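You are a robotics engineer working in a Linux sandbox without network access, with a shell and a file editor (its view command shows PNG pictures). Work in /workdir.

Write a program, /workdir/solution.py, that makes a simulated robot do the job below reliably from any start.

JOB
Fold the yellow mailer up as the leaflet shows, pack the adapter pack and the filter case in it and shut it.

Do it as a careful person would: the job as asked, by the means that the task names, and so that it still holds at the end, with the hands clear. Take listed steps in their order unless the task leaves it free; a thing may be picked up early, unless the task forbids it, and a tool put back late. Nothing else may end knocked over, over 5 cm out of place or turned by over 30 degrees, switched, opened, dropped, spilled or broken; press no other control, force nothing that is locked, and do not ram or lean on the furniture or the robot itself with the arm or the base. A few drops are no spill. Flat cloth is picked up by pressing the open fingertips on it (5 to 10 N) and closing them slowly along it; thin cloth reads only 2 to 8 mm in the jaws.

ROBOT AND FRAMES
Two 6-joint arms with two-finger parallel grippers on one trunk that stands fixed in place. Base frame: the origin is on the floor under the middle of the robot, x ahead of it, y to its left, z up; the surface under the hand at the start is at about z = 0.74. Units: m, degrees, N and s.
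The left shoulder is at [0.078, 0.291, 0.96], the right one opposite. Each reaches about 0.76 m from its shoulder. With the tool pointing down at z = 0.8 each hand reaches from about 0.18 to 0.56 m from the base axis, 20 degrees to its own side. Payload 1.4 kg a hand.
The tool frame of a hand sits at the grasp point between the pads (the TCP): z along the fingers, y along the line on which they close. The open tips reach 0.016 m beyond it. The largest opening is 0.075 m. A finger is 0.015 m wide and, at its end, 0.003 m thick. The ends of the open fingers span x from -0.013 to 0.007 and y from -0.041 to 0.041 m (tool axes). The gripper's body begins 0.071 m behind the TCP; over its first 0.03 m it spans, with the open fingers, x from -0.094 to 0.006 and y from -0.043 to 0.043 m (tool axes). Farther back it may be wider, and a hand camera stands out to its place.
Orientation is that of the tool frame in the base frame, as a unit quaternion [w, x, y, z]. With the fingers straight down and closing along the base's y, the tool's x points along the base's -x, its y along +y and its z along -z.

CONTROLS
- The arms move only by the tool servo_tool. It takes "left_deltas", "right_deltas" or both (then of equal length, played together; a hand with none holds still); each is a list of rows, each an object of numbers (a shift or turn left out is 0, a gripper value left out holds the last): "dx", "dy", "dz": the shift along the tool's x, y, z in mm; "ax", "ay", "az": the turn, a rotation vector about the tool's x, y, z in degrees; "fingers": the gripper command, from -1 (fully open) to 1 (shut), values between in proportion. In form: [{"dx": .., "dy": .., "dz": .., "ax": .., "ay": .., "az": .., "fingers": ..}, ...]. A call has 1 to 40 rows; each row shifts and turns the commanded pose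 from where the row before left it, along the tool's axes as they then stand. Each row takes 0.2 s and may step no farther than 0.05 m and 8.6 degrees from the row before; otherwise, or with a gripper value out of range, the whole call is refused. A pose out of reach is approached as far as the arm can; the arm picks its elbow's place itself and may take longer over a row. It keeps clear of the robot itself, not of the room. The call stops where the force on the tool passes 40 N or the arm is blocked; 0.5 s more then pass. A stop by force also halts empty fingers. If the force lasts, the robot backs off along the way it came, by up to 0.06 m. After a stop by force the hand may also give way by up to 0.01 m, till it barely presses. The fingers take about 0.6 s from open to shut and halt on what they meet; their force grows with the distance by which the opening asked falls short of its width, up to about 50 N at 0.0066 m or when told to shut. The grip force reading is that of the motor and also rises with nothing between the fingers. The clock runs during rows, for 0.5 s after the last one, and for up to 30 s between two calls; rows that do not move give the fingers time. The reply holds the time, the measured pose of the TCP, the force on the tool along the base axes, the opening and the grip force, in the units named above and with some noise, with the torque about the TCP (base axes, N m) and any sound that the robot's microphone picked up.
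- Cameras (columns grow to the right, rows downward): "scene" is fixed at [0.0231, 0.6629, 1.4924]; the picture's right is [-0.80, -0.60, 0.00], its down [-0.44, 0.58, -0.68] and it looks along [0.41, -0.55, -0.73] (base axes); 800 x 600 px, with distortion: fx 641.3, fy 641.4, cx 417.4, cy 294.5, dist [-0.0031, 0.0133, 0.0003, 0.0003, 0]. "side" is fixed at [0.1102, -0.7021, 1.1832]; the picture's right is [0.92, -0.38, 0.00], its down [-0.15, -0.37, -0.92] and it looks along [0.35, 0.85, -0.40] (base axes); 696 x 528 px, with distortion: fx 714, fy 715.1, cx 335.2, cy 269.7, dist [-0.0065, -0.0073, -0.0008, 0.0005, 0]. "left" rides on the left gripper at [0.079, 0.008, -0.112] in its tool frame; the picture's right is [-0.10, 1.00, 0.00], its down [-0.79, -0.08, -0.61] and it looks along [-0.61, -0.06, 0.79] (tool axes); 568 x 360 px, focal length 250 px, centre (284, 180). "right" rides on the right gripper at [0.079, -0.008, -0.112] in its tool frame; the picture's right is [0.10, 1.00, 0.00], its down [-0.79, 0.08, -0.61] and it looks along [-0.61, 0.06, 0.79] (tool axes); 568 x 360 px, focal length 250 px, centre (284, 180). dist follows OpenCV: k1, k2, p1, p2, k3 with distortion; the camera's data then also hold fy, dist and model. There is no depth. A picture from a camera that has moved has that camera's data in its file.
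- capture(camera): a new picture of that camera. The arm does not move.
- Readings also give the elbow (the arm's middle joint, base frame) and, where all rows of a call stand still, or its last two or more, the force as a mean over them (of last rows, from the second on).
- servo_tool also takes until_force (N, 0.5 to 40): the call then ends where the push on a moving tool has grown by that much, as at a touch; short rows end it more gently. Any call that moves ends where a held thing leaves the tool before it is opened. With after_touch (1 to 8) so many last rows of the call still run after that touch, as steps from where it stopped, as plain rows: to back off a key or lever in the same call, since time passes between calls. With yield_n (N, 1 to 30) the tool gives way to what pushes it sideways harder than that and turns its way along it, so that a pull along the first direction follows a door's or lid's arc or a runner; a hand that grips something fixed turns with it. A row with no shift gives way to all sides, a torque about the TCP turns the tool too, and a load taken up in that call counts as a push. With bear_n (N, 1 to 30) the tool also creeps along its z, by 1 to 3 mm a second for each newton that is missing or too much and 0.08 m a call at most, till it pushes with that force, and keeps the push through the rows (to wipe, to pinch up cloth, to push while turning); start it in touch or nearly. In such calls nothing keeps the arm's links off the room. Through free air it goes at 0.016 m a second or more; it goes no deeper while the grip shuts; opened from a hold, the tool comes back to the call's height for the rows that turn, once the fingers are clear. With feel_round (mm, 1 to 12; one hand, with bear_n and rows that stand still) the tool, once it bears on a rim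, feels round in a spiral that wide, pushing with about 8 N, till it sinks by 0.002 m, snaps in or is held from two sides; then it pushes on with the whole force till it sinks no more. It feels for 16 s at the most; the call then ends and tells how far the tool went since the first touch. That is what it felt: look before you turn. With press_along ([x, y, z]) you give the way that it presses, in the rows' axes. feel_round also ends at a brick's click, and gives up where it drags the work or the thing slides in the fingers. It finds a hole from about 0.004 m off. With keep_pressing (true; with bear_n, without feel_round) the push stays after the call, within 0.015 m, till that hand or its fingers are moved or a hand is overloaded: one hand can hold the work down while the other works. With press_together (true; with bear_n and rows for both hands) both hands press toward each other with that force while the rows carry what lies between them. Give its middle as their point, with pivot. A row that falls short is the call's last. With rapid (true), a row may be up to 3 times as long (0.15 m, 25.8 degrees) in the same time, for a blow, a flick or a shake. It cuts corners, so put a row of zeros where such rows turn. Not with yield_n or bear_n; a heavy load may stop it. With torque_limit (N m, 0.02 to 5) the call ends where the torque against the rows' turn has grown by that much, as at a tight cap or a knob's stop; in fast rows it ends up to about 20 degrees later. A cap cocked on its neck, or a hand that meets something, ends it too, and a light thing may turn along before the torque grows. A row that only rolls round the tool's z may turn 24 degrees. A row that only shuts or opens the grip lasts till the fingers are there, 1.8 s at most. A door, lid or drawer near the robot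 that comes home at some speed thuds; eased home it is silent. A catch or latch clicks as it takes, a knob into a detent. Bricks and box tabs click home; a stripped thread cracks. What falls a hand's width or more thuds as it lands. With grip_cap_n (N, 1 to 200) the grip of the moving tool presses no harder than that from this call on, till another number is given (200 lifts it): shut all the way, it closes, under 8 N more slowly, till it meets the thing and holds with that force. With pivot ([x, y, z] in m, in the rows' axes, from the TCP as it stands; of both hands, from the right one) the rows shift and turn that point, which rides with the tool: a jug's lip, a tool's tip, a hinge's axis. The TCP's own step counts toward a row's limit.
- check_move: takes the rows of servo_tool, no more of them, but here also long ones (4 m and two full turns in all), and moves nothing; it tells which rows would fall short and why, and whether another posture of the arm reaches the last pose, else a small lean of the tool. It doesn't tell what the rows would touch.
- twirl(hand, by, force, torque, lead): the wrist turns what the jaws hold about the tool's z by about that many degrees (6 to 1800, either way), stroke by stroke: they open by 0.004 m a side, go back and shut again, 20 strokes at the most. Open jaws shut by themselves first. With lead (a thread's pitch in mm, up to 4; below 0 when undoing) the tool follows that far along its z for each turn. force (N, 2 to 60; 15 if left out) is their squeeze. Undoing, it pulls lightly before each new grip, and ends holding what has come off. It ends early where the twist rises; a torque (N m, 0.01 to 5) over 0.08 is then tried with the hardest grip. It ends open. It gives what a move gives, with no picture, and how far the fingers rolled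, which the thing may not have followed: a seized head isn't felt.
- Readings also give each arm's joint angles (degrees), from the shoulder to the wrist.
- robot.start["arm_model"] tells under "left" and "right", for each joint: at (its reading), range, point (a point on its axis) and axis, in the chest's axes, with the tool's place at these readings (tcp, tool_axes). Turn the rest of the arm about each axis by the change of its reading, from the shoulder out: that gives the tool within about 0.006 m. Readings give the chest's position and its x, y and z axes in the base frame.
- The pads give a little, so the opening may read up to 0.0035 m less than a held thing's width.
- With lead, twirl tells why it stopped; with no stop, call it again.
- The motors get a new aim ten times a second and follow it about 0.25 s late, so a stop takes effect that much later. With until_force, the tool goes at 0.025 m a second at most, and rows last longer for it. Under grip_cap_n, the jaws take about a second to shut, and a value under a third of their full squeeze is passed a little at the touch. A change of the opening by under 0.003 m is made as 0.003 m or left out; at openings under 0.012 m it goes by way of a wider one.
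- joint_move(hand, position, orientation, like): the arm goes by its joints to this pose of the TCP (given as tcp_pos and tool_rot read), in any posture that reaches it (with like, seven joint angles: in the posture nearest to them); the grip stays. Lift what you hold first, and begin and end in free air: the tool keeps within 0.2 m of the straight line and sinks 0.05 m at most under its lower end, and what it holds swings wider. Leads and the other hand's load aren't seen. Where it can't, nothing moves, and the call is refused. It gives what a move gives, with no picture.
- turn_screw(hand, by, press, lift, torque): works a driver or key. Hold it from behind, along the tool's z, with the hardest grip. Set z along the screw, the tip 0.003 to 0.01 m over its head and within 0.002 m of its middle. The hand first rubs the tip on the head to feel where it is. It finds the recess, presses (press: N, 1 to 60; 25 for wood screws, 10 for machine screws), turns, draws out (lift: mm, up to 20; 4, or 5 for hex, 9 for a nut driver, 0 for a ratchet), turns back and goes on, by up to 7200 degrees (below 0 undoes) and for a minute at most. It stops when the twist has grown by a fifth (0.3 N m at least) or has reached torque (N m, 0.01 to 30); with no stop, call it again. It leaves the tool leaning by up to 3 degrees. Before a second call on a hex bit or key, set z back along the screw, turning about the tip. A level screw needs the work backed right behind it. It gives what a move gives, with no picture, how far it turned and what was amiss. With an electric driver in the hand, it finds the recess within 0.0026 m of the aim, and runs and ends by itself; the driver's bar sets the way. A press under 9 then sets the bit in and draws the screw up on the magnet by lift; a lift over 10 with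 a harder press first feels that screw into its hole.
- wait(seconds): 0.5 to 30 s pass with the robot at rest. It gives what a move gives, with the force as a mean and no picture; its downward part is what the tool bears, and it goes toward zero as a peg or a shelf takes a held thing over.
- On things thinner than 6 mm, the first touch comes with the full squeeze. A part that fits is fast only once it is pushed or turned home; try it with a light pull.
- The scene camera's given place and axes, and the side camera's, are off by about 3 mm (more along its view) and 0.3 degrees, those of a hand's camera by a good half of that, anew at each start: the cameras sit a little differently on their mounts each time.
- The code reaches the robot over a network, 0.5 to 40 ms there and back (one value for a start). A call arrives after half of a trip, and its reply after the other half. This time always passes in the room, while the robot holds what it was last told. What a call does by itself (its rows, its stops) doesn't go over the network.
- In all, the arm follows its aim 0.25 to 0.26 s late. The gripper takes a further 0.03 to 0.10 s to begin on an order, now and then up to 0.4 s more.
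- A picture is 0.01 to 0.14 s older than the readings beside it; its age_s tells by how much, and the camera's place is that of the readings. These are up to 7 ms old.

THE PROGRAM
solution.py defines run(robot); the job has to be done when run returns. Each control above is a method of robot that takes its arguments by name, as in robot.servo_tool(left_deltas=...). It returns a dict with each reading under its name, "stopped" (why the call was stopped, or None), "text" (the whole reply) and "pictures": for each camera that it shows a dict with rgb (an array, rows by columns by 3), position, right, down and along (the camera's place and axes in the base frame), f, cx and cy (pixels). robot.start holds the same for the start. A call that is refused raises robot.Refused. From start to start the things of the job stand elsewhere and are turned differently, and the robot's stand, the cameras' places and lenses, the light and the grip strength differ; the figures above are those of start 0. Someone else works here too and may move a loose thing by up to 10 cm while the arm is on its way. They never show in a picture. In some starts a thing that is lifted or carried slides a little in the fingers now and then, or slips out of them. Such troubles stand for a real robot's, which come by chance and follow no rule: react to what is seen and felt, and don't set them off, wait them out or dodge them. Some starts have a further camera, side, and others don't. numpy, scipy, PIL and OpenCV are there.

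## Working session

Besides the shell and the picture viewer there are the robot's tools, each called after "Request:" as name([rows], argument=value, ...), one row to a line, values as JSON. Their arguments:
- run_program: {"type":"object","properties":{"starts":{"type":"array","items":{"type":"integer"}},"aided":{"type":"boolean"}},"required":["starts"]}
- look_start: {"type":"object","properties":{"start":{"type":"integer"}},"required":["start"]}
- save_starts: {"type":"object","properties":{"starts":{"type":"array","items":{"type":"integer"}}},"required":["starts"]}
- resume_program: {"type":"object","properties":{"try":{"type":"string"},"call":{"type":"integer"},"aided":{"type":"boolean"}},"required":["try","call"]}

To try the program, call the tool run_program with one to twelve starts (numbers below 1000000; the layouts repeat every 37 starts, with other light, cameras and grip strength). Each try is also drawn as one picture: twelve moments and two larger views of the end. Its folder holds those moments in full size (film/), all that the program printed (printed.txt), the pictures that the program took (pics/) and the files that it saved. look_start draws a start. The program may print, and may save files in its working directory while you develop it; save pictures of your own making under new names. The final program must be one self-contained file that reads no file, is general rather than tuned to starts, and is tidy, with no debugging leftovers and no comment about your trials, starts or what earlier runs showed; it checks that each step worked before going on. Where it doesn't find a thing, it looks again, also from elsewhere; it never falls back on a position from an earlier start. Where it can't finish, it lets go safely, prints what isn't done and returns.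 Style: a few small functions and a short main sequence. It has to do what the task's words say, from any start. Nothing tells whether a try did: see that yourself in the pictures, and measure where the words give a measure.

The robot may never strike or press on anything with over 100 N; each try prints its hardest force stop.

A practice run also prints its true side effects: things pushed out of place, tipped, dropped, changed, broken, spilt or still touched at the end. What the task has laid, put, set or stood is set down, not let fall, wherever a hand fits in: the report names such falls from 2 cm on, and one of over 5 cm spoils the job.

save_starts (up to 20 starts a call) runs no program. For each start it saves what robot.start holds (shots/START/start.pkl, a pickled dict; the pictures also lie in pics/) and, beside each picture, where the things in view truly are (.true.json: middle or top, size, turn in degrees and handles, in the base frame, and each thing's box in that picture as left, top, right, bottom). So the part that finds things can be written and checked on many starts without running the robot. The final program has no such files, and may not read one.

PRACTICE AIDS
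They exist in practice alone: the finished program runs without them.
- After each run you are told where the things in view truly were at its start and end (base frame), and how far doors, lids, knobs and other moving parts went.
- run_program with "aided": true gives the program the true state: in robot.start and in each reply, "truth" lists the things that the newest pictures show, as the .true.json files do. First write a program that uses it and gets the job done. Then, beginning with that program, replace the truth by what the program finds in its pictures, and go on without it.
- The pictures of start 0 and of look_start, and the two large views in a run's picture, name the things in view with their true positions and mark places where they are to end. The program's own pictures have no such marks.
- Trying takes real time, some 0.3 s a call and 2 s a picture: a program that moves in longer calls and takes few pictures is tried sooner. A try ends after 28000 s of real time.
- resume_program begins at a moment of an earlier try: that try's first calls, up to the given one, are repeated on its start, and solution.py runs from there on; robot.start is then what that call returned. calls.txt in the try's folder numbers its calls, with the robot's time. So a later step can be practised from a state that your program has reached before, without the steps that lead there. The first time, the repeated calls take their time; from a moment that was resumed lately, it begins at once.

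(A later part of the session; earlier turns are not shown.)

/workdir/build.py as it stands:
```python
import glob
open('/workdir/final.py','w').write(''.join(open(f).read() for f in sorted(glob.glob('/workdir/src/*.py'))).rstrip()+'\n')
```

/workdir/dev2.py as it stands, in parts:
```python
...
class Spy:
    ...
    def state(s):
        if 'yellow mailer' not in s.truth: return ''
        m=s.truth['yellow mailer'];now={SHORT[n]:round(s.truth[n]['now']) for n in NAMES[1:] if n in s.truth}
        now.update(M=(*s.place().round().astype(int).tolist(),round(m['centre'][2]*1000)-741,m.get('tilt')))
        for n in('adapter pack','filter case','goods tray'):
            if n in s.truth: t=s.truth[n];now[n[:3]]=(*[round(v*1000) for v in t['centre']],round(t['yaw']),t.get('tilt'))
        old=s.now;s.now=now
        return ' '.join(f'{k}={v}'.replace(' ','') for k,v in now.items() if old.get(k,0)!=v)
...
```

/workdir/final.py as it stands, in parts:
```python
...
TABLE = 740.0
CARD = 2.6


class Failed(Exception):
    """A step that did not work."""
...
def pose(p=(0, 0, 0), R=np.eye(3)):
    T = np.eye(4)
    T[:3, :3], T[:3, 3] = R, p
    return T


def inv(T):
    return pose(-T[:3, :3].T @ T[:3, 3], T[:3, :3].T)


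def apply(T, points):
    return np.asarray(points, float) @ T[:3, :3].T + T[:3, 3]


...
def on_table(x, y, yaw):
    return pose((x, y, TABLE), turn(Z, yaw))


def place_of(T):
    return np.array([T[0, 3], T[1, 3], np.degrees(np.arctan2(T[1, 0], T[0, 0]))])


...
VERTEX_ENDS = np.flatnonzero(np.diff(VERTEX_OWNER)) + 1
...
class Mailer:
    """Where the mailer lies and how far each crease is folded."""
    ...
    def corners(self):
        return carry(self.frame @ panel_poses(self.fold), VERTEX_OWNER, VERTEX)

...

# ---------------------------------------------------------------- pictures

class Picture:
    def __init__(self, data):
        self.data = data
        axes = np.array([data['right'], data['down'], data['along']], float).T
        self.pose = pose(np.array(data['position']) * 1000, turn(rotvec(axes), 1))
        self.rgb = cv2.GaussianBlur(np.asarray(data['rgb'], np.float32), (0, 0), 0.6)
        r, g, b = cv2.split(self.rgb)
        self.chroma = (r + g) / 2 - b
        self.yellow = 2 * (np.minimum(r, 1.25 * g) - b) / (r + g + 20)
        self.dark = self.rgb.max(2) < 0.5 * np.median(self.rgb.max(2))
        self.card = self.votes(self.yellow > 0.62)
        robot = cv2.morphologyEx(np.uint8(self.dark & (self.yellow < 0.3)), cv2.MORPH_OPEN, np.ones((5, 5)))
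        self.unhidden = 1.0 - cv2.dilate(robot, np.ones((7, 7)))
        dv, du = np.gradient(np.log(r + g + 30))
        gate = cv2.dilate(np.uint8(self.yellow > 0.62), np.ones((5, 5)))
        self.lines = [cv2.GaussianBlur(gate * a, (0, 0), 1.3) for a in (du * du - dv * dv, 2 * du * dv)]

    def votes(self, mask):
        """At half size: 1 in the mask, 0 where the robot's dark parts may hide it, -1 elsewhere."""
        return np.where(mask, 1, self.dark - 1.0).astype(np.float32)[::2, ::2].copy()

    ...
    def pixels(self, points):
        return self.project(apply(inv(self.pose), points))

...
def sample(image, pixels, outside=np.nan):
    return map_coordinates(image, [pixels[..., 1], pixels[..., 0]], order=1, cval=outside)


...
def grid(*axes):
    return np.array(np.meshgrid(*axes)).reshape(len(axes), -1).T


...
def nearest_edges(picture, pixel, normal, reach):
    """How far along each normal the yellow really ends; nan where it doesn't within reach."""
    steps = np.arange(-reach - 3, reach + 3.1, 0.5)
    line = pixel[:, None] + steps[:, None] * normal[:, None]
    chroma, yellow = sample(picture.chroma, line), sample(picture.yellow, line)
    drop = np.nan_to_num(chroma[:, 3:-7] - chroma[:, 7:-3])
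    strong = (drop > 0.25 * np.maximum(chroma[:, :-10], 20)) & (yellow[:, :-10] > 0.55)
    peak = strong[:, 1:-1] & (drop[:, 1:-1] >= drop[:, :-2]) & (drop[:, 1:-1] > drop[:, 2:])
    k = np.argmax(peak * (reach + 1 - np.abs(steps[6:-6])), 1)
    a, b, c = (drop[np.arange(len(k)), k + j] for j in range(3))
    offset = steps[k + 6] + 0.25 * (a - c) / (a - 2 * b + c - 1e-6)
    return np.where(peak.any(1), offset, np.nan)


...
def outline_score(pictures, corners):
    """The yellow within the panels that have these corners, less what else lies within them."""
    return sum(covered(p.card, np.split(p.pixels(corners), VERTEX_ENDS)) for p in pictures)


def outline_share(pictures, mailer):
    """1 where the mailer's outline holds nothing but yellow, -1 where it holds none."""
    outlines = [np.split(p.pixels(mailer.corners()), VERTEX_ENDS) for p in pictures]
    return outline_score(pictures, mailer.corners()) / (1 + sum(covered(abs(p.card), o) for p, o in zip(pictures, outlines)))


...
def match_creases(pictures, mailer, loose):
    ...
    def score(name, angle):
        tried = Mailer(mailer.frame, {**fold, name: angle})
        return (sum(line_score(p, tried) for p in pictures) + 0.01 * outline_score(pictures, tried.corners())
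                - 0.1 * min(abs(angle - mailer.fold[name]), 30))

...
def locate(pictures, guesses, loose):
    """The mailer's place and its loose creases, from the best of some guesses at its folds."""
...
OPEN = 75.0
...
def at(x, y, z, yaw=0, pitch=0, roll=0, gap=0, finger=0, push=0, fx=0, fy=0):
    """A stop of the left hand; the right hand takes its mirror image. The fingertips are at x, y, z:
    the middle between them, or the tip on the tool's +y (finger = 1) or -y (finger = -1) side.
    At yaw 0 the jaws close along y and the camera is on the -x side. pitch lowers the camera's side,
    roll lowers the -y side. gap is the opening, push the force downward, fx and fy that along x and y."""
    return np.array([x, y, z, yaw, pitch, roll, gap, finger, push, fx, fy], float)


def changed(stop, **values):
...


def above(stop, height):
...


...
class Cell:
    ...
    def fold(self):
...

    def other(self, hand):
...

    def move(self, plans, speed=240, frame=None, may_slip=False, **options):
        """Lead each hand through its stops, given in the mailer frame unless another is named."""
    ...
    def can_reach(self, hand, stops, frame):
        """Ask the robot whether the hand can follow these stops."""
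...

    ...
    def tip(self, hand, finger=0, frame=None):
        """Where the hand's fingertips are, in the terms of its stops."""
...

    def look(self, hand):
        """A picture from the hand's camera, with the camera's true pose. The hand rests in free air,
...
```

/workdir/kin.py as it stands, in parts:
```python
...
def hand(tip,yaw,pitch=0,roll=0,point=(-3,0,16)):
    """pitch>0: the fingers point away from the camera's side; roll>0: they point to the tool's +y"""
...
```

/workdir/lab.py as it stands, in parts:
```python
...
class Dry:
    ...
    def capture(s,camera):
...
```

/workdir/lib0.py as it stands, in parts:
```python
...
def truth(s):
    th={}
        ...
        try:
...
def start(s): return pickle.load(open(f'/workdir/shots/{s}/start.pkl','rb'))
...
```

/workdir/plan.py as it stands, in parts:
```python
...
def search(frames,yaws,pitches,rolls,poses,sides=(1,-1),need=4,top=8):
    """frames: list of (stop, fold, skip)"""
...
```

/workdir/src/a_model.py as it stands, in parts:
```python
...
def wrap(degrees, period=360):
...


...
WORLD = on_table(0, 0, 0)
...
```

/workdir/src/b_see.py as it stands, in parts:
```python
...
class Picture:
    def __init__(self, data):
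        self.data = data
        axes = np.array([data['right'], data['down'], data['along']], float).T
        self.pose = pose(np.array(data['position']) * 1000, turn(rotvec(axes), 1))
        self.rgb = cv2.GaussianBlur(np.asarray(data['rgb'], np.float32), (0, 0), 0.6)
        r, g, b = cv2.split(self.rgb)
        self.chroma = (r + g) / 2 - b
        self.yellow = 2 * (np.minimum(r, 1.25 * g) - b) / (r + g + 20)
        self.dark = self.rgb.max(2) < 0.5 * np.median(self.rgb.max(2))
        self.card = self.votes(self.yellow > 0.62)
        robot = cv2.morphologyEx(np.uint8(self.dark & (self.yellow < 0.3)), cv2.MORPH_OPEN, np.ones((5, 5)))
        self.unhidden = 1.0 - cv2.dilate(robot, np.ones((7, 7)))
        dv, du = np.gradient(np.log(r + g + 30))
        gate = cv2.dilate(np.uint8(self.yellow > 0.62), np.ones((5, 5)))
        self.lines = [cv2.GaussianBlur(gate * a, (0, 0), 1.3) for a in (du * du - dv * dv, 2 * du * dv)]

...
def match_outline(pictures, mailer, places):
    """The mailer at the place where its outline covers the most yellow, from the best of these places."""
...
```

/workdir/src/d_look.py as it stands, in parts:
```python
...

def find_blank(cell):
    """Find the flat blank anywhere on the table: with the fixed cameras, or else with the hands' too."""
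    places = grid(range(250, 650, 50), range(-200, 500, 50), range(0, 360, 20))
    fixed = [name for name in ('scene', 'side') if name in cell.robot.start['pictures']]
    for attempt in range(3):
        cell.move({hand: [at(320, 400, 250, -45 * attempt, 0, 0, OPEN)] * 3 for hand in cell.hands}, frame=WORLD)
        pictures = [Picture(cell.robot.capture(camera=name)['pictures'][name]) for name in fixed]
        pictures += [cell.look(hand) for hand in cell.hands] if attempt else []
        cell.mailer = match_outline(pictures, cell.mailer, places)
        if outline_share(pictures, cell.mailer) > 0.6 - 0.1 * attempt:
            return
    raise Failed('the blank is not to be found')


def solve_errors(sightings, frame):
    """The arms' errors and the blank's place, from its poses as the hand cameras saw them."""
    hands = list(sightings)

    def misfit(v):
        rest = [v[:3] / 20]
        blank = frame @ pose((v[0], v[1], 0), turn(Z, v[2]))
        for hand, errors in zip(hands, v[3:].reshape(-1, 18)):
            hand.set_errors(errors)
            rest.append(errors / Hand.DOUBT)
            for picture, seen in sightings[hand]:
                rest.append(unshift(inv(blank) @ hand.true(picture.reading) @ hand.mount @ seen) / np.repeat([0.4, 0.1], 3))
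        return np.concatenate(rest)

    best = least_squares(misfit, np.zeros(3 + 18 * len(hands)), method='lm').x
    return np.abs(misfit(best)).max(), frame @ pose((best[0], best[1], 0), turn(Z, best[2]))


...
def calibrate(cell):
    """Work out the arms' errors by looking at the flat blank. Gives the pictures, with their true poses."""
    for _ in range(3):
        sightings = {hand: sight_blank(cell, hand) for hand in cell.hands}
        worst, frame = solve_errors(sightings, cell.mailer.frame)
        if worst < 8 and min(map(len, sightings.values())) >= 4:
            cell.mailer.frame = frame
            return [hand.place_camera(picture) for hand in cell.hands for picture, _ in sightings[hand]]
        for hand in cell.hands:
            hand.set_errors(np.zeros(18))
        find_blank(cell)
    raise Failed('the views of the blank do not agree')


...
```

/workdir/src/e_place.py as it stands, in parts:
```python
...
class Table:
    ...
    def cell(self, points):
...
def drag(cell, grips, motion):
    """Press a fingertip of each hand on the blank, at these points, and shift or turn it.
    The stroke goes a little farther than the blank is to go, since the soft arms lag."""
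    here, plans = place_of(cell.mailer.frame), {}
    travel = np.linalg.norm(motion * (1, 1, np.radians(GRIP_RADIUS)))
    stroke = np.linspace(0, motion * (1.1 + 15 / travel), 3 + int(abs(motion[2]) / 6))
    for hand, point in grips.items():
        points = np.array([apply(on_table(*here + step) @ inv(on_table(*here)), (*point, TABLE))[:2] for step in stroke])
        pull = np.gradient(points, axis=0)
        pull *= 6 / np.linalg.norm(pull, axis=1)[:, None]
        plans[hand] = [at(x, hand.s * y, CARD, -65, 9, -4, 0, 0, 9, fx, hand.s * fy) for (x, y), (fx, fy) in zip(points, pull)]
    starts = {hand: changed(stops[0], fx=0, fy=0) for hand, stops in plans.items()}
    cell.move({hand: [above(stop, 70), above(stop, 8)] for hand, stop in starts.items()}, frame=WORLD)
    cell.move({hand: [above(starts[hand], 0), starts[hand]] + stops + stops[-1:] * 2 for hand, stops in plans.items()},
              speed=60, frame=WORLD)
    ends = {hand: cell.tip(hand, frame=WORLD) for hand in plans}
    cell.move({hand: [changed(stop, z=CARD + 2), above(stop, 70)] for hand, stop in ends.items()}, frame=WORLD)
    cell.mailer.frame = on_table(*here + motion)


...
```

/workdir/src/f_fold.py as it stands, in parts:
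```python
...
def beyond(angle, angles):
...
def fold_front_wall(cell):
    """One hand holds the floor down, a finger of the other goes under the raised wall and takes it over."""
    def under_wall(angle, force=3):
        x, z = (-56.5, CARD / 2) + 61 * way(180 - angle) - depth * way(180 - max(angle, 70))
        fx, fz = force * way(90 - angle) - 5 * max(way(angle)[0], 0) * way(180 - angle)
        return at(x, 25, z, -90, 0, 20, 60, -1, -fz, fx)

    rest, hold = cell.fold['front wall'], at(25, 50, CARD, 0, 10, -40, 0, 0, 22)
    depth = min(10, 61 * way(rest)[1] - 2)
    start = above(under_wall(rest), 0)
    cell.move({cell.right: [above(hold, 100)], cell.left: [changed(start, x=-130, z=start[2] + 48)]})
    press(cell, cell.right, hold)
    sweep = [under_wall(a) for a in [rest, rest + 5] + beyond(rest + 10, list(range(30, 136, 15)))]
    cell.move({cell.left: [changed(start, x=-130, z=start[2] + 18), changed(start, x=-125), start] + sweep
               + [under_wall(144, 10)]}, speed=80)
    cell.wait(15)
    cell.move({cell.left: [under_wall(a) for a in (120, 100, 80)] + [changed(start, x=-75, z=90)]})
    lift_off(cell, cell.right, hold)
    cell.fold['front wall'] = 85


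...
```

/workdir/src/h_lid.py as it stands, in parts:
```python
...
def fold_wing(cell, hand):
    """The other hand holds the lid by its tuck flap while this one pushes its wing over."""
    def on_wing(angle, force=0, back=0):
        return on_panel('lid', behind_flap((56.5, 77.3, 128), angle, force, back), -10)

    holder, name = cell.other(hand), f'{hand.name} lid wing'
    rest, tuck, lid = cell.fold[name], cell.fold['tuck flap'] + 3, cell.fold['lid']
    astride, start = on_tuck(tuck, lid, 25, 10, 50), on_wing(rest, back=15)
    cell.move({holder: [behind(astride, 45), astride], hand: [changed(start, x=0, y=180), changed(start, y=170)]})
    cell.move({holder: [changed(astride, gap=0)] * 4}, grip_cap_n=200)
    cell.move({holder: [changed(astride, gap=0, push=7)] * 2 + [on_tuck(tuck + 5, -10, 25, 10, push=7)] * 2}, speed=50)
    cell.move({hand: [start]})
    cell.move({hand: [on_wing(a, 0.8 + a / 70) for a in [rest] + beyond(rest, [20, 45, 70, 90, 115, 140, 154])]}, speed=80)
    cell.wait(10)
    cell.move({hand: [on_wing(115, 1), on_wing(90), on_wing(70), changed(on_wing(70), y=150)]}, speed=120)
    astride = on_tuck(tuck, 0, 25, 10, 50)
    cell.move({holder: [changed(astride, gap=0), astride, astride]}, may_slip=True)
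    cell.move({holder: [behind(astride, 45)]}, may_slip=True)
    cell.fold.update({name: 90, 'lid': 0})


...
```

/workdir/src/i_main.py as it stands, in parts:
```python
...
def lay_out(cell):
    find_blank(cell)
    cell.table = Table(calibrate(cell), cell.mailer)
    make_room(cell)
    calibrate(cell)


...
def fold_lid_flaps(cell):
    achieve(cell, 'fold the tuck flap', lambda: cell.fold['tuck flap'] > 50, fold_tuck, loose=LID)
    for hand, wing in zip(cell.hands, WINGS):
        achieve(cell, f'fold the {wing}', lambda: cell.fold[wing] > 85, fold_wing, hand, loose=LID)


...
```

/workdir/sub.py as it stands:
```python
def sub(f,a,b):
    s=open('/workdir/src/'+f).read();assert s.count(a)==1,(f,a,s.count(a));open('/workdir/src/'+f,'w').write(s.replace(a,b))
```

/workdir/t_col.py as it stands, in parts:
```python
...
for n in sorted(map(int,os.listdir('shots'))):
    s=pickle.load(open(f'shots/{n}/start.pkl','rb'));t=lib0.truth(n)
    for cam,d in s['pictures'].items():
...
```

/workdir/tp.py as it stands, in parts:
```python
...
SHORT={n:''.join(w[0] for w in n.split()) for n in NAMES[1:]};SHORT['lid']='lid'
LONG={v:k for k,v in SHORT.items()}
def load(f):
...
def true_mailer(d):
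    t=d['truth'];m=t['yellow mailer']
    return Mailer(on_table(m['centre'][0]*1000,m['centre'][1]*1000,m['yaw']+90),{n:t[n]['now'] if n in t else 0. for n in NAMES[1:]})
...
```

Request:
save_starts(starts=[9020,9021,9022,9023,9024,9025,9026,9027,9028,9029,9030,9031,9032,9033,9034,9035,9036,9037,9038,9039])

```text
shots/9020: start.pkl, pics/000_scene.true.json, pics/000_right.true.json, pics/000_left.true.json, pics/000_side.true.json
shots/9021: start.pkl, pics/000_scene.true.json, pics/000_right.true.json, pics/000_left.true.json, pics/000_side.true.json
shots/9022: start.pkl, pics/000_scene.true.json, pics/000_right.true.json, pics/000_left.true.json, pics/000_side.true.json
shots/9023: start.pkl, pics/000_scene.true.json, pics/000_right.true.json, pics/000_left.true.json, pics/000_side.true.json
shots/9024: start.pkl, pics/000_scene.true.json, pics/000_right.true.json, pics/000_left.true.json, pics/000_side.true.json
shots/9025: start.pkl, pics/000_scene.true.json, pics/000_right.true.json, pics/000_left.true.json, pics/000_side.true.json
shots/9026: start.pkl, pics/000_scene.true.json, pics/000_right.true.json, pics/000_left.true.json, pics/000_side.true.json
shots/9027: start.pkl, pics/000_scene.true.json, pics/000_right.true.json, pics/000_left.true.json, pics/000_side.true.json
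shots/9028: start.pkl, pics/000_scene.true.json, pics/000_right.true.json, pics/000_left.true.json, pics/000_side.true.json
shots/9029: start.pkl, pics/000_scene.true.json, pics/000_right.true.json, pics/000_left.true.json, pics/000_side.true.json
shots/9030: start.pkl, pics/000_scene.true.json, pics/000_right.true.json, pics/000_left.true.json, pics/000_side.true.json
shots/9031: start.pkl, pics/000_scene.true.json, pics/000_right.true.json, pics/000_left.true.json, pics/000_side.true.json
shots/9032: start.pkl, pics/000_scene.true.json, pics/000_right.true.json, pics/000_left.true.json, pics/000_side.true.json
shots/9033: start.pkl, pics/000_scene.true.json, pics/000_right.true.json, pics/000_left.true.json, pics/000_side.true.json
shots/9034: start.pkl, pics/000_scene.true.json, pics/000_right.true.json, pics/000_left.true.json, pics/000_side.true.json
shots/9035: start.pkl, pics/000_scene.true.json, pics/000_right.true.json, pics/000_left.true.json, pics/000_side.true.json
shots/9036: start.pkl, pics/000_scene.true.json, pics/000_right.true.json, pics/000_left.true.json, pics/000_side.true.json
shots/9037: start.pkl, pics/000_scene.true.json, pics/000_right.true.json, pics/000_left.true.json, pics/000_side.true.json
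shots/9038: start.pkl, pics/000_scene.true.json, pics/000_right.true.json, pics/000_left.true.json, pics/000_side.true.json
shots/9039: start.pkl, pics/000_scene.true.json, pics/000_right.true.json, pics/000_left.true.json, pics/000_side.true.json
```

```bash
cd /workdir; cat > t_yel.py <<'E'
from tp import *
import lib0,os
rows=[]
for n in sorted(map(int,os.listdir('shots'))):
    s=pickle.load(open(f'shots/{n}/start.pkl','rb'));t=lib0.truth(n)
    if 'yellow mailer' not in t: continue
    m=t['yellow mailer'];T=Mailer(on_table(m['centre'][0]*1000,m['centre'][1]*1000,m['yaw']+90))
    line=[]
    for cam in('scene','side','left','right'):
        if cam not in s['pictures']: line.append('     -     ');continue
        p=Picture(s['pictures'][cam]);mask=np.zeros(p.yellow.shape,np.uint8)
        if apply(inv(p.pose),T.corners())[:,2].min()>20:
            for o in np.split(p.pixels(T.corners()),VERTEX_ENDS): cv2.fillPoly(mask,[np.int32(o.clip(-4000,4000))],1)
        k=(cv2.erode(mask,np.ones((5,5)))>0)&(p.yellow>.3)&(p.chroma>50)
        c=np.percentile(p.yellow[k],[10,50]) if k.sum()>800 else [np.nan]*2
        w=np.nan
        if 'goods tray' in t:
            g=t['goods tray'];F=on_table(g['centre'][0]*1000,g['centre'][1]*1000,g['yaw']);P=apply(F,grid(range(-60,61,4),range(-100,101,4),[4]))
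            if apply(inv(p.pose),P)[:,2].min()>20:
                y=sample(p.yellow,p.pixels(P));y=y[y>.15]
                if len(y)>300: w=np.percentile(y,80)
        rows.append((n,cam,*c,w));line.append(f'{c[0]*100:3.0f} {c[1]*100:3.0f} {w*100:3.0f}')
    if np.nanmin([r[3] for r in rows[-3:]])<.72: print(f'{n:5d} {n%37:2d}',' | '.join(line).replace('nan','  .'))
for cam in('scene','side','left','right'):
    A=np.array([r[2:] for r in rows if r[1]==cam]);print(cam,[np.nanpercentile(a,[0,5,25,50,75,95,100]).round(2).tolist() for a in A.T], np.nanmax(A[:,2]/A[:,1]))
E
python t_yel.py 2>&1 | grep -v -i warn
```

```text
    1  1  73  76   . |  68  71   . |  74  77   . |  72  75   .
    3  3  73  76  44 |  75  77  47 |  63  71   . |  68  73  41
    4  4  68  71  36 |  69  72  36 |  70  73  38 |  71  74  36
    5  5  73  76   . |  72  75   . |  70  73   . |  65  71   .
    6  6  67  71   . |  64  67   . |  67  70   . |  58  68   .
    7  7  69  72   . |  67  70   . |  70  74   . |   .   .   .
    8  8  67  71  33 |  70  73  42 |  68  71   . |  67  70  34
    9  9  66  70   . |  64  67   . |  65  68   . |  65  69   .
   10 10  71  74  39 |  67  70  39 |  67  70  35 |  68  72  34
   11 11  68  71  36 |  69  72  39 |  72  75  42 |  65  68  33
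   12 12  64  67  31 |  60  63  32 |  60  63   . |  63  66  28
   13 13  65  68   . |  63  67   . |  60  67   . |   .   .   .
   15 15  68  71  34 |  60  64  25 |  59  62   . |  61  64  29
   17 17  69  72   . |  68  71   . |  69  72   . |  69  72   .
   18 18  73  76   . |  74  76   . |  73  76   . |  68  72   .
   19 19  73  76   . |  68  71   . |  74  77   . |  64  71   .
   20 20  69  72   . |  68  71   . |  70  73   . |  70  74   .
   21 21  70  73  37 |  72  74  41 |  67  71   . |  69  72  42
   22 22  66  69  36 |  72  75  41 |  69  72   . |  69  72  40
   24 24  61  65   . |  65  69   . |  63  67   . |  52  65   .
   25 25  69  72   . |  69  71   . |  74  76   . |   .   .   .
   29 29  73  76   . |  76  78   . |  72  76   . |  62  70   .
   30 30  68  71   . |  63  65   . |  64  67   . |  61  64   .
   32 32  71  74  39 |  67  70  36 |  69  72   . |  65  68  30
   35 35  69  72   . |  51  54   . |  72  76   . |  73  76   .
   36 36  65  69   . |  64  68   . |  68  72   . |  53  62   .
 9000  9  67  70   . |  68  71   . |  70  73   . |   .   .   .
 9002 11  66  70   . |  65  68   . |  65  68   . |  68  71   .
 9004 13  67  71   . |  66  69   . |  67  72   . |  67  70   .
 9009 18  69  73   . |  73  76   . |  68  72   . |  73  76   .
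 9011 20  72  75  40 |  73  75  40 |  69  73   . |  68  71  35
 9012 21  59  63  24 |  67  70  34 |  65  68  34 |  62  66  28
 9013 22  74  77  43 |  69  74  42 |  70  74   . |  57  61  30
 9014 23  73  75   . |  69  72   . |  69  73   . |  64  70   .
 9015 24  66  69   . |  68  71   . |  66  70   . |  55  69   .
 9016 25  72  75  42 |  68  71  34 |  68  72   . |   .   .  38
 9017 26  72  75   . |  73  76   . |  71  75   . |  63  66   .
 9019 28  66  70   . |  66  69   . |  67  70   . |   .   .   .
 9020 29  65  69   . |  63  67   . |  61  65   . |  60  67   .
 9023 32  73  75  42 |  72  74  42 |  67  71   . |  69  73  38
 9024 33  69  72  35 |  69  72  36 |  68  71   . |  68  71  36
 9025 34  69  72  37 |  66  69  36 |  69  73  38 |  69  72  37
 9026 35  60  64   . |  64  67   . |  64  68   . |  66  69   .
 9027 36  69  72  38 |  68  71  39 |  70  74  40 |  72  75  41
 9029  1  65  68   . |  67  69   . |  68  72   . |  67  70   .
 9030  2  72  74   . |  66  70   . |  67  70   . |  66  69   .
 9031  3  74  77  45 |  69  72  38 |  61  72  41 |  67  73  41
 9033  5  67  71   . |  68  72   . |  69  73   . |   .   .   .
 9034  6  65  69   . |  66  69   . |  70  73   . |  63  72   .
 9035  7  64  67  30 |  63  66  27 |  66  71  38 |  64  67  31
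 9037  9  72  75  42 |  67  70  37 |  72  75  40 |  72  75  39
 9038 10  67  71   . |  65  68   . |  64  68   . |  69  72   .
 9039 11  68  72   . |  66  69   . |  69  72   . |  72  74   .
scene [[0.59, 0.64, 0.67, 0.7, 0.73, 0.74, 0.75], [0.63, 0.67, 0.71, 0.73, 0.75, 0.77, 0.77], [0.24, 0.31, 0.36, 0.39, 0.42, 0.46, 0.46]] 0.6097463519069906
side [[0.51, 0.63, 0.66, 0.69, 0.72, 0.75, 0.77], [0.54, 0.66, 0.69, 0.72, 0.75, 0.77, 0.79], [0.25, 0.3, 0.36, 0.4, 0.42, 0.47, 0.47]] 0.6128820551507812
left [[0.59, 0.61, 0.67, 0.7, 0.72, 0.74, 0.75], [0.62, 0.67, 0.71, 0.73, 0.75, 0.77, 0.77], [0.34, 0.35, 0.39, 0.4, 0.42, 0.45, 0.46]] 0.6039673877131514
right [[0.52, 0.57, 0.65, 0.69, 0.72, 0.74, 0.75], [0.61, 0.65, 0.7, 0.72, 0.75, 0.76, 0.77], [0.28, 0.29, 0.35, 0.38, 0.41, 0.43, 0.46]] 0.613326445966516
```

```bash
cd /workdir; python - <<'E'
from sub import sub
sub('a_model.py',"CARD = 2.6\n","CARD = 2.6\nYELLOW = 0.54\n")
sub('b_see.py',"self.votes(self.yellow > 0.62)","self.votes(self.yellow > YELLOW)")
sub('b_see.py',"np.uint8(self.yellow > 0.62)","np.uint8(self.yellow > YELLOW)")
sub('b_see.py',"(yellow[:, :-10] > 0.55)","(yellow[:, :-10] > YELLOW - 0.05)")
sub('b_see.py',"0.01 * outline_score(pictures, tried.corners())","WEIGHT * outline_score(pictures, tried.corners())")
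sub('a_model.py',"YELLOW = 0.54\n","YELLOW = 0.54\nWEIGHT = 0.01\n")
E
python build.py
cat > t_sur.py <<'E'
"""replay stored surveys: python t_sur.py YELLOW WEIGHT pattern"""
from tp import *
import final,sys,os
final.YELLOW,final.WEIGHT=eval(sys.argv[1]);pat=sys.argv[2] if len(sys.argv)>2 else '07[348]*'
cv2.setNumThreads(1)
E=[];PL=[];SH=[]
for f in sorted(glob.glob(f'runs/{pat}/log.txt')):
    caps=[];prev=None;k=0
    for l in open(f):
        m=re.match(r'(\d+) survey:\d+ capture',l)
        if m: caps.append(int(m[1]))
        if l.startswith('  seen'):
            loose=[LONG[x] for x in re.findall(r'(\w+)=',l)];cs=caps;caps=[]
            if not cs: continue
            Pd=[load(f.replace('log.txt',f'pic{c:03d}.pkl')) for c in cs];P=[p for p,_ in Pd];d=Pd[-1][1];T=true_mailer(d)
            k+=1
            if loose or k%3==0:
                g=[Mailer(d['frame'],d['fold'])]+([Mailer(d['frame'],prev)] if prev else [])
                r,sh=locate(P,g,loose);prev=r.fold
                old=np.array(re.search(r'\[([^\]]*)\]',l)[1].split(),float);dp=place_of(r.frame)-old
                hidden=T.fold['lid']>80
                e={SHORT[n]:(round(r.fold[n]),round(T.fold[n])) for n in loose if not(hidden and n!='lid')}
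                E+=[a-b for a,b in e.values()];PL.append(dp);SH.append((sh,outline_share(P,r)))
                bad={k:v for k,v in e.items() if abs(v[0]-v[1])>7}
                if bad or abs(dp).max()>3 or sh<.32 or SH[-1][1]<.65: print(f[5:-8],cs,dp,round(sh,2),round(SH[-1][1],2),bad,flush=True)
            else: prev=d['fold']
E=np.abs(E);print(len(E),(E>3).sum(),(E>6).sum(),(E>15).sum(),np.percentile(SH,[0,5,50],axis=0).round(2).tolist())
E
(OMP_NUM_THREADS=1 python t_sur.py "0.62,0.01" '078*' > v/s1.txt &  OMP_NUM_THREADS=1 python t_sur.py "0.54,0.03" '078*' > v/s2.txt; wait); cat v/s1.txt; echo; cat v/s2.txt
```

```text
078_start12 [78, 79] [ 0. -0. -0.] 0.73 0.62 {}
078_start14 [208, 209] [ 0. -0. -0.] 0.71 0.87 {'bw': (94, 108)}
078_start29 [310, 311] [-0.  0.  0.] 0.36 0.68 {'lid': (57, 91)}
078_start29 [325, 326] [ 0.  -0.   0.1] 0.38 0.68 {'lid': (57, 91)}
078_start29 [340, 341] [-0. -0. -0.] 0.34 0.67 {'lid': (57, 91)}
078_start35 [299, 300] [ 0. -0. -0.] 0.38 0.68 {'lid': (57, 91)}
078_start35 [314, 315] [-0. -0. -0.] 0.41 0.68 {'lid': (57, 91)}
078_start35 [329, 330] [ 0. -0.  0.] 0.43 0.68 {'lid': (57, 91)}
078_start5 [286, 287] [ 0. -0.  0.] 0.41 0.68 {'lid': (57, 91)}
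078_start5 [301, 302] [-0. -0.  0.] 0.41 0.68 {'lid': (57, 91)}
078_start5 [316, 317] [ 0. -0. -0.] 0.41 0.68 {'lid': (57, 91)}
420 25 10 9 [[0.34, 0.62], [0.36, 0.68], [0.49, 0.84]]

078_start14 [208, 209] [-0.2  0.   0. ] 0.73 0.9 {'bw': (93, 108)}
078_start29 [325, 326] [-0.8 -1.2 -0.3] 0.38 0.93 {'lid': (109, 91)}
078_start29 [340, 341] [-1.3 -2.4 -0.3] 0.43 0.92 {'lid': (110, 91)}
420 15 3 2 [[0.34, 0.73], [0.36, 0.76], [0.49, 0.92]]
```

```bash
cd /workdir; python - <<'E'
from sub import sub
sub('b_see.py',"WEIGHT * outline_score","0.03 * outline_score")
sub('a_model.py',"WEIGHT = 0.01\n","")
E
python build.py; python t_f15.py; cat > t_f0.py <<'E'
from tp import *
places = grid(range(250, 650, 50), range(-200, 500, 50), range(0, 360, 20))
for f in sorted(glob.glob('runs/07[3-8]*/pic002.pkl')):
    ds=[pickle.load(open(g,'rb')) for g in(f,f.replace('002','003')) if glob.glob(g)];ds=[d for d in ds if d['cam'] in('scene','side')];T=true_mailer(ds[0]);out=[]
    for P in([Picture(d['pic']) for d in ds],[Picture(ds[0]['pic'])]):
        m=match_outline(P,Mailer(WORLD),places);e=place_of(m.frame)-place_of(T.frame);e[2]=wrap(e[2]);out+=[e,round(outline_share(P,m),2)]
    print(f[5:-11],ds[0]['pic']['position'],*out,flush=True)
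E
time python t_f0.py
```

```text
[418.  50. -56.] 0.5367981790591806 4245.0 [417.  52. -56.] 0.5396403242147924 4261.0 [0.64, 0.41]
[426.  48. -56.] 0.5543036713420709 7232.0 [417.  52. -56.] 0.5364659064819775 7010.0 [0.76, 0.4, 0.3, 0.57]
[422.  50. -57.] 0.5175942285041225 7031.0 [417.  52. -56.] 0.5135673204542104 6965.000000000001 [0.77, 0.39, 0.23, 0.45]
073_start22 [0.9 0.6 1.5] [-1.  2.  1.] 0.91 [5. 2. 1.] 0.88
073_start4 [-0.1  0.8  1.6] [-1. -2.  1.] 0.74 [ 97.  22. -31.] 0.62
073_start6 [0.  0.7 1.4] [ 3. -7.  1.] 0.83 [ 1. -7.  0.] 0.87
073_start8 [ 0.4 -1.   1.7] [0. 1. 1.] 0.69 [0. 9. 0.] 0.52
074_start2 [ 0.4 -0.8  1.5] [-1. -5.  0.] 0.71 [-3. -5.  0.] 0.42
074_start24 [ 0.1 -0.4  1.7] [-2.  2. -1.] 0.87 [-6.  2.  0.] 0.86
074_start25 [-0.   1.   1.5] [-2.  1.  0.] 0.95 [-2. -1.  0.] 0.96
074_start29 [0.  1.  1.8] [-2.  1.  0.] 0.87 [-6.  3.  0.] 0.77
074_start33 [ 0.6 -0.8  1.4] [ 1. -1.  0.] 0.88 [ 7. -1.  0.] 0.86
074_start35 [0.5 0.7 1.6] [ 4. -1.  1.] 0.68 [ 4.  1. -0.] 0.88
074_start4 [-0.1  0.8  1.6] [-1. -2.  1.] 0.74 [ 97.  22. -31.] 0.62
074_start8 [ 0.4 -1.   1.7] [0. 1. 1.] 0.69 [0. 9. 0.] 0.52
078_start1 [0.  0.7 1.5] [0. 0. 0.] 0.9 [0. 0. 0.] 0.91
078_start12 [0.6 0.8 1.4] [ 1. -3.  0.] 0.9 [ 1. -9.  0.] 0.94
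078_start14 [0.8 0.4 1.6] [-4. -3.  0.] 0.92 [-6. -3. -1.] 0.94
078_start15 [ 0.5 -1.1  1.8] [ 1. -2.  0.] 0.54 [-7.  2.  0.] 0.66
078_start24 [ 0.1 -0.4  1.7] [-2.  2. -1.] 0.87 [-6.  2.  0.] 0.86
078_start29 [0.  1.  1.8] [-2.  1.  0.] 0.87 [-6.  3.  0.] 0.77
078_start31 [0.  1.  1.7] [-2.  1.  0.] 0.94 [-6.  9.  0.] 0.94
078_start35 [0.5 0.7 1.6] [ 6. -1.  1.] 0.68 [ 4.  1. -0.] 0.89
078_start36 [ 0.5 -0.8  1.4] [ 5. -5.  2.] 0.84 [ 5. -3.  0.] 0.82
078_start5 [-0.1  0.6  1.9] [-2.  0.  0.] 0.62 [-4. -2.  0.] 0.19
078_start7 [0.5 0.8 1.6] [ 1. -2.  0.] 0.91 [ 5. -4.  0.] 0.93
078_start9 [-0.   0.7  1.4] [1. 1. 1.] 0.85 [ 1. -3.  1.] 0.86
real	1m14.519s
user	1m14.364s
sys	0m0.206s
```

```bash
cd /workdir; awk '/ACT fold the front wall 1/{p=1} /ACT fold the back wall/{p=0} p' runs/078_start14/log.txt | grep -v capture | cut -c1-210 | head -60
```

```text
ACT fold the front wall 1
68 park:652 R[-67,349,200][2,-1,0]w0F[-5,-1,-2]   
69 catch_front_wall:901 L[-83,25,9][1,0,0]w75F[-1,-1,3]   
70 catch_front_wall:901 L[-84,26,3][2,1,4]w75F[3,-3,15]   
71 catch_front_wall:902 L[-85,27,3][6,3,7]w69F[-5,-5,26]  fw=3 
72 catch_front_wall:903 L[-78,27,19][-20,14,20]w67F[-1,-1,25]  fw=33 
73 catch_front_wall:904 L[-95,26,38][0,1,0]w75F[2,-3,-2]  fw=11 M=(345,135,11,1,0) 
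74 survey:754 L[-18,122,148][5,1,-2]w75F[-1,0,-1] R[-23,140,150][0,1,0]w75F[0,-1,0]   
  seen 0.88 0.90 [341.1 133.3  10.8] [-3.9 -1.7 -0.2] fw=13/11 lfe=0/0 rfe=0/0
ACT fold the front wall 2
77 fold_front_wall:919 L[-99,29,68][3,4,4]w59F[-2,3,0] R[25,51,102][0,1,-1]w0F[-2,0,2]   
  !KEY 77 fold_front_wall left  ow 9: the arm would meet the robot's body; short by 0.005 m and 2.0 degrees)
78 fold_front_wall:919 L[-100,28,66][2,3,3]w59F[-1,3,1] R[25,51,102][0,1,-1]w0F[-3,-2,1]   
79 fold_front_wall:920 R[26,50,11][1,0,1]w0F[0,-1,2]   
80 fold_front_wall:920 R[22,51,-2][17,-29,31]w0F[0,0,19]  M=(345,135,11,0,0) 
81 fold_front_wall:922 L[-99,27,67][-122,7,24]w59F[-1,2,1]   
  !KEY 81 fold_front_wall left  ow 1: the arm would meet the robot's body; short by 0.015 m and 0.0 degrees)
82 fold_front_wall:922 L[-99,27,67][-122,7,24]w59F[0,1,1]   
  !KEY 82 fold_front_wall left  ow 1: the arm would meet the robot's body; short by 0.03 m and 0.0 degrees)
83 fold_front_wall:922 L[-99,27,67][-122,7,24]w59F[-1,2,1]   
  !KEY 83 fold_front_wall left  ow 1: the arm would meet the robot's body; short by 0.039 m and 0.0 degrees)
84 fold_front_wall:922 L[-99,27,67][-122,7,24]w59F[-1,1,1]   
  !KEY 84 fold_front_wall left  ow 1: the arm would meet the robot's body; short by 0.048 m and 0.0 degrees)
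85 fold_front_wall:922 L[24,22,42][2,3,-1]w59F[1,-2,-1]  fw=9 
86 fold_front_wall:924 wait  
87 fold_front_wall:925 L[-42,27,101][4,2,0]w59F[3,-2,0]   
88 lift_off:894 R[25,51,101][0,1,-1]w0F[0,0,-2]   
89 survey:754 L[-16,124,149][6,3,-1]w75F[0,-1,0] R[-21,139,149][1,0,-1]w75F[2,2,1]   
  seen 0.90 0.91 [341.9 133.9  10.6] [-3.1 -1.1 -0.4] fw=11/9 lfe=0/0 rfe=0/0
ACT fold the front wall 3
92 fold_front_wall:919 L[-98,30,67][4,5,5]w60F[-2,3,1] R[26,51,103][1,1,0]w0F[-1,-1,0]   
  !KEY 92 fold_front_wall left  ow 9: the arm would meet the robot's body; short by 0.009 m and 3.0 degrees)
93 fold_front_wall:919 L[-98,28,66][4,3,4]w60F[1,1,2] R[26,51,103][1,1,0]w0F[-2,-2,1]   
  !KEY 93 fold_front_wall left  ow 1: the arm would meet the robot's body; short by 0.006 m and 2.0 degrees)
94 fold_front_wall:919 L[-98,28,66][4,3,4]w60F[0,1,1] R[26,51,103][1,1,0]w0F[-3,-1,1]   
  !KEY 94 fold_front_wall left  ow 1: the arm would meet the robot's body; short by 0.006 m and 2.0 degrees)
95 fold_front_wall:919 L[-98,28,66][4,3,4]w60F[0,1,1] R[26,51,103][1,1,0]w0F[-3,-1,1]   
  !KEY 95 fold_front_wall left  ow 1: the arm would meet the robot's body; short by 0.006 m and 2.0 degrees)
96 fold_front_wall:919 L[-98,28,66][4,3,4]w60F[0,0,1] R[26,51,103][1,1,0]w0F[-3,0,0]   
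  !KEY 96 fold_front_wall left  ow 1: the arm would meet the robot's body; short by 0.006 m and 2.0 degrees)
97 fold_front_wall:920 R[26,50,11][1,0,0]w0F[2,0,1]   
98 fold_front_wall:920 R[22,52,-2][17,-28,31]w0F[2,1,18]   
99 fold_front_wall:922 L[-98,28,66][-121,9,23]w60F[0,1,1]   
  !KEY 99 fold_front_wall left  ow 1: the arm would meet the robot's body; short by 0.011 m and 1.0 degrees)
100 fold_front_wall:922 L[-98,28,66][-121,9,23]w60F[0,1,0]   
  !KEY 100 fold_front_wall left  ow 1: the arm would meet the robot's body; short by 0.022 m and 1.0 degrees)
101 fold_front_wall:922 L[-98,28,66][-121,9,23]w60F[0,1,-1]   
  !KEY 101 fold_front_wall left  ow 1: the arm would meet the robot's body; short by 0.032 m and 2.0 degrees)
102 fold_front_wall:922 L[-98,28,66][-121,9,23]w60F[0,0,0]   
  !KEY 102 fold_front_wall left  ow 1: the arm would meet the robot's body; short by 0.041 m and 2.0 degrees)
103 fold_front_wall:922 L[-98,28,66][-121,9,23]w60F[0,1,0]   
  !KEY 103 fold_front_wall left  ow 1: the arm would meet the robot's body; short by 0.049 m and 2.0 degrees)
104 fold_front_wall:922 L[23,22,46][0,2,3]w60F[-4,2,2]   
105 fold_front_wall:924 wait  
106 fold_front_wall:925 L[-45,28,102][1,3,2]w60F[1,0,-3]   
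107 lift_off:894 R[25,50,101][0,0,-1]w0F[0,0,-2]  M=(345,135,11,1,0) 
108 survey:754 L[-23,124,152][0,3,2]w73F[2,0,0] R[-22,139,149][1,0,-1]w75F[0,0,-1]   
  seen 0.90 0.91 [342.1 134.6  10.8] [-2.9 -0.4 -0.2] fw=11/9 lfe=1/0 rfe=0/0
ACT fold the front wall 4
111 fold_front_wall:919 L[-99,29,68][3,4,6]w61F[0,1,-1] R[25,51,103][0,1,0]w0F[-2,-1,1]   
```

```bash
cd /workdir; cat > t_f0.py <<'E'
from tp import *
places = grid(range(250, 650, 50), range(-200, 500, 50), range(0, 360, 20))
seen=set()
for f in sorted(glob.glob('runs/07[3-8]*/pic002.pkl')):
    n=int(f.split('start')[1].split('/')[0])
    if n in seen: continue
    seen.add(n)
    d=pickle.load(open(f,'rb'));T=true_mailer(d);out=[];s=pickle.load(open(f'shots/{n}/start.pkl','rb'))['pictures']
    for P in([Picture(d['pic']),Picture(s['scene'])],[Picture(d['pic']),Picture(s['left']),Picture(s['right'])]):
        m=match_outline(P,Mailer(WORLD),places);e=place_of(m.frame)-place_of(T.frame);e[2]=wrap(e[2]);out+=[e,round(outline_share(P,m),2)]
    print(n,*out,flush=True)
E
time python t_f0.py
```

```text
22 [5. 2. 1.] 0.88 [ -5. -14.   3.] 0.76
4 [5. 4. 0.] 0.57 [ 1. -4.  1.] 0.77
6 [ 1. -7.  0.] 0.91 [-1.  5.  1.] 0.8
8 [0. 9. 0.] 0.79 [2. 5. 1.] 0.79
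2 [-1. -5.  0.] 0.79 [-1. -7. -1.] 0.66
24 [-6.  2.  0.] 0.86 [ 4.  8. -4.] 0.72
25 [-2. -1.  0.] 0.96 [4. 1. 2.] 0.94
29 [-6.  3.  0.] 0.86 [-6.  7.  0.] 0.76
33 [ 7. -1.  0.] 0.9 [5. 1. 0.] 0.87
35 [ 4.  1. -0.] 0.9 [ 2.  1. -0.] 0.8
1 [ 0.  0. -1.] 0.92 [ 0. -4.  0.] 0.89
12 [ 1. -9.  0.] 0.94 [ 3. -3.  0.] 0.88
14 [-6. -3. -1.] 0.94 [-2. -5.  0.] 0.88
15 [-7.  2.  0.] 0.81 [ -1. -10.   0.] 0.68
31 [-6.  9.  0.] 0.94 [ 8. -3.  2.] 0.9
36 [ 9. -1.  1.] 0.85 [-3.  1.  3.] 0.8
5 [-4. -2.  0.] 0.57 [-4. -4.  0.] 0.49
7 [ 5. -4.  0.] 0.94 [3. 0. 0.] 0.83
9 [ 1. -3.  1.] 0.89 [ 3. -1.  0.] 0.85
real	1m9.880s
user	1m9.773s
sys	0m0.219s
```

```bash
cd /workdir; python - <<'E'
from sub import sub
s=open('src/d_look.py').read()
a=s.index('def find_blank');b=s.index('def solve_errors')
s=s[:a]+'''def find_blank(cell, attempt=0):
    """Find the flat blank anywhere on the table. The arms hide parts of it, so they take a new stand each time."""
    first = cell.robot.start['pictures']
    cell.move({hand: [at(320, 400, 250, -30 * attempt, 0, 0, OPEN)] * 3 for hand in cell.hands}, frame=WORLD)
    pictures = [Picture(cell.robot.capture(camera=name)['pictures'][name]) for name in ('scene', 'side') if name in first]
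    pictures += [cell.look(hand) for hand in cell.hands] if attempt else map(Picture, first.values())
    cell.mailer = match_outline(pictures, cell.mailer, grid(range(250, 650, 50), range(-200, 500, 50), range(0, 360, 20)))


'''+s[b:]
open('src/d_look.py','w').write(s)
sub('d_look.py',"    for _ in range(3):\n        sightings =","    for attempt in (1, 2, 3):\n        sightings =")
sub('d_look.py',"        find_blank(cell)\n    raise Failed('the views of the blank do not agree')","        find_blank(cell, attempt)\n    raise Failed('the blank is not to be made out')")
sub('e_place.py',"CARD, -65, 9, -4, 0, 0, 9, fx,","CARD - 1, -65, 9, -4, 0, 0, 10, fx,")
sub('e_place.py','''    cell.move({hand: [above(stop, 70), above(stop, 8)] for hand, stop in starts.items()}, frame=WORLD)
    cell.move({hand: [above(starts[hand], 0), starts[hand]] + stops + stops[-1:] * 2 for hand, stops in plans.items()},
              speed=60, frame=WORLD)
''','''    cell.move({hand: [above(stop, 70), above(stop, 9)] for hand, stop in starts.items()}, frame=WORLD)
    cell.move({hand: [above(stop, 1), stop] for hand, stop in starts.items()}, speed=60, frame=WORLD)
    felt = {hand: np.clip(cell.tip(hand, frame=WORLD)[2], -3, CARD + 2) for hand in plans}
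    cell.move({hand: [changed(stop, z=felt[hand] - 1.5) for stop in stops + stops[-1:] * 2] for hand, stops in plans.items()},
              speed=60, frame=WORLD)
''')
sub('f_fold.py','''    """One hand holds the floor down, a finger of the other goes under the raised wall and takes it over."""''',
'''    """One hand holds the floor down, a finger of the other goes under the raised wall and takes it over.
    That hand leans back towards the robot as far as there is room."""''')
sub('f_fold.py',"return at(x, 25, z, -90, 0, 20, 60, -1, -fz, fx)","return at(x, 25, z, -90, 0, lean, 60, -1, -fz, fx)")
sub('f_fold.py','''    start = above(under_wall(rest), 0)
    cell.move({cell.right: [above(hold, 100)], cell.left: [changed(start, x=-130, z=start[2] + 48)]})
''','''    for lean in (20, 16, 12, 8, 4):
        start = above(under_wall(rest), 0)
        way_in = [changed(above(start, height), x=x) for x, height in ((-128, 48), (-130, 18), (-125, 0))]
        if cell.can_reach(cell.left, way_in, cell.mailer.frame @ pose(-4 * X)):
            break
    cell.move({cell.right: [above(hold, 100)], cell.left: way_in[:1]})
''')
sub('f_fold.py','''    cell.move({cell.left: [changed(start, x=-130, z=start[2] + 18), changed(start, x=-125), start] + sweep
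               + [under_wall(144, 10)]}, speed=80)''','''    cell.move({cell.left: way_in[1:] + [start] + sweep + [under_wall(144, 10)]}, speed=80)''')
sub('h_lid.py',"beyond(rest, [20, 45, 70, 90, 115, 140, 154])]}, speed=80)","beyond(rest, [20, 45, 70, 90, 115, 140, last])]}, speed=80)")
sub('h_lid.py',"    holder, name = cell.other(hand), f'{hand.name} lid wing'\n","    holder, name, last = cell.other(hand), f'{hand.name} lid wing', 159 if hand is cell.left else 154\n")
sub('i_main.py',"cell.fold[wing] > 85","cell.fold[wing] > 87")
E
python build.py; cat dry2.py | head -60; cat stubs.py
```

```text
"""kinematic dry run of solution.py with the looking stubbed out"""
import os,sys;os.environ['DRY']='1';os.makedirs('/tmp/dry',exist_ok=True);sys.path.insert(0,'/workdir')
import numpy as np,lab,lib0,env,final,traceback
from final import *
os.chdir('/tmp/dry')
class Dry(lab.Dry):
    cell=None
    def check_move(s,**kw): return {'text':'ok'}
    def servo_tool(s,**kw):
        rows={h:kw[h+'_deltas'] for h in s.H if h+'_deltas' in kw};w=[];cg={}
        f=next(f for f in traceback.extract_stack()[::-1][1:] if f.name not in('move','send','call','press','lift_off'))
        for i in range(len(next(iter(rows.values())))):
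            for h in rows:
                d=rows[h][i];v=np.array([d[k] for k in('dx','dy','dz','ax','ay','az')]);assert np.linalg.norm(v[:3])<50 and np.linalg.norm(v[3:])<8.6,v
                s.T[h]=s.T[h]@shift(v);s.g[h]=(1-d['fingers'])*37.5
            L,R=s.T['left'],s.T['right'];gl,gr=s.g['left'],s.g['right'];s.t+=.2
            w.append((lab.gripgap(L,R,gl,gr) if np.linalg.norm(L[:3,3]-R[:3,3])<300 else 99,lab.armgap(L,R,gl,gr),min(lab.shelf(h,s.T[h],s.g[h]) for h in rows),lab.margin(1,L),lab.margin(-1,R)))
            for h in rows:
                e=joints(1 if h=='left' else -1,s.T[h])[2];k=(f.name,h[0]);ELB[k]=min(ELB.get(k,999),e)
            if f.name in os.environ.get('CARD','').split():
                m=CELL[0].mailer
                for h in rows:
                    for n,v in lab.cardgap(inv(m.frame)@s.T[h],s.g[h],m.fold).items():
                        if v<cg.get(h[0]+':'+n,(4,))[0]: cg[h[0]+':'+n]=(v,i)
        if cg: print('  card',f.name,f.lineno,' '.join(f'{n}={v:.0f}@{i}' for n,(v,i) in cg.items()),'/',i)
        k=np.argmin(w,0);w=np.min(w,0);s.t+=.5;s.worst=np.minimum(s.worst,w)
        if (w<[8,float(os.environ.get('ARM',8)),6,3,3]).any(): print('!!',f.name,f.lineno,'grip,arm,shelf,limL,limR',w.round(),'rows',k,'/',i)
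        r=s.reply();r['heard']='click'
        if f.name in('pick','bring','set_in','turn_good','grip','survey'): r['right_gripper_width']=max(r['right_gripper_width'],.0535)
        return r
CELL=[];ELB={}
def stub(n):
    import importlib;importlib.reload(final)
    def find_blank(cell):
        CELL[:]=[cell];cell.move({h:[at(320,400,250,0,0,0,75)] for h in(cell.left,cell.right)},frame=WORLD);cell.mailer.frame=on_table(*env.start_pose(n))
    final.find_blank=find_blank
    final.fit=lambda P,m,*a:(m,1);final.match_outline=lambda P,m,*a:m;final.locate=lambda P,g,l:(g[0],1);final.outline_share=lambda *a:1
    final.solve_errors=lambda S,f:(0,f)
    if os.path.exists('/workdir/stubs.py'): exec(open('/workdir/stubs.py').read(),{**globals(),'n':n})
if __name__=='__main__':
    import runpy
    for n in map(int,sys.argv[1:] or [0]):
        stub(n);import dev2,importlib;importlib.reload(dev2);d=Dry(n);runpy.run_path('/workdir/solution.py')['run'](d);print('dry',n,d.n,'calls',round(d.t),'s',d.worst,' '.join(f'{k[0]}/{k[1]}={v:.0f}' for k,v in ELB.items() if v<float(os.environ.get('ELB',0))));ELB.clear()
def _table(self,P,m,n=n,env=env,np=np,TABLE=TABLE):
    cells=(np.dstack([*np.indices(self.SHAPE),np.zeros(self.SHAPE)])*5+(*self.CORNER,TABLE)).reshape(-1,3);self.edge=env.EDGE[n]
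    T=env.tray(n);q=np.abs((cells-T[:3,3])@T[:3,:3])[:,:2]-(60,100);d1=np.linalg.norm(np.maximum(q,0),axis=1)
    a,b=np.array(env.FOOT[n],float).reshape(2,2);u=(b-a)/np.linalg.norm(b-a);v=np.array([-u[1],u[0]]);L=np.linalg.norm(b-a)
    d=cells[:,:2]-(a+b)/2-v*100;q=np.abs(np.c_[d@u,d@v])-(L/2,100);self.distance=np.minimum(d1,np.linalg.norm(np.maximum(q,0),axis=1)).reshape(self.SHAPE)
final.Table.__init__=_table
_g={k:np.array([*np.array(lib0.truth(n)[k]['centre'][:2])*1000,lib0.truth(n)[k]['yaw']+90]) for k in GOODS}
_in=set()
def _pack(cell,name,f=final.pack,_in=_in): f(cell,name);_in.add(name)
final.pack=_pack
def _see(p,name,_g=_g,CELL=CELL,final=final,_in=_in):
    if name in _in: return final.place_of(CELL[0].mailer.frame@final.pose((4,final.GOODS[name][1],0)))
    return _g[name]
final.see_good=_see
def _turn(cell,frame,stop,h,f=final.set_down,_g=_g,final=final):
    p=final.place_of(frame);k=min(_g,key=lambda k:abs(_g[k]-p)[:2].sum());print('   turn good',k,_g[k].round(),p.round());f(cell,frame,stop,h);_g[k]=p
final.set_down=_turn
final.sits_well=lambda *a:True
def _drag(cell,grips,motion,f=final.drag,n=n,env=env):
    places=[place_of(cell.mailer.frame),place_of(cell.mailer.frame)+motion]
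    P=np.concatenate([np.linspace(a,b,8) for a,b in zip(places,places[1:])])
    print('   drag',len(grips),np.round(places[0]),np.round(places[-1]),'gap',round(min(min(env.tray_gap(n,apply(on_table(*p),RIM)),env.foot_gap(n,apply(on_table(*p),RIM))) for p in P)));f(cell,grips,motion)
final.drag=_drag
def _box(cell,f=final.move_box): f(cell);print('   box to',place_of(cell.mailer.frame).round())
final.move_box=_box
```

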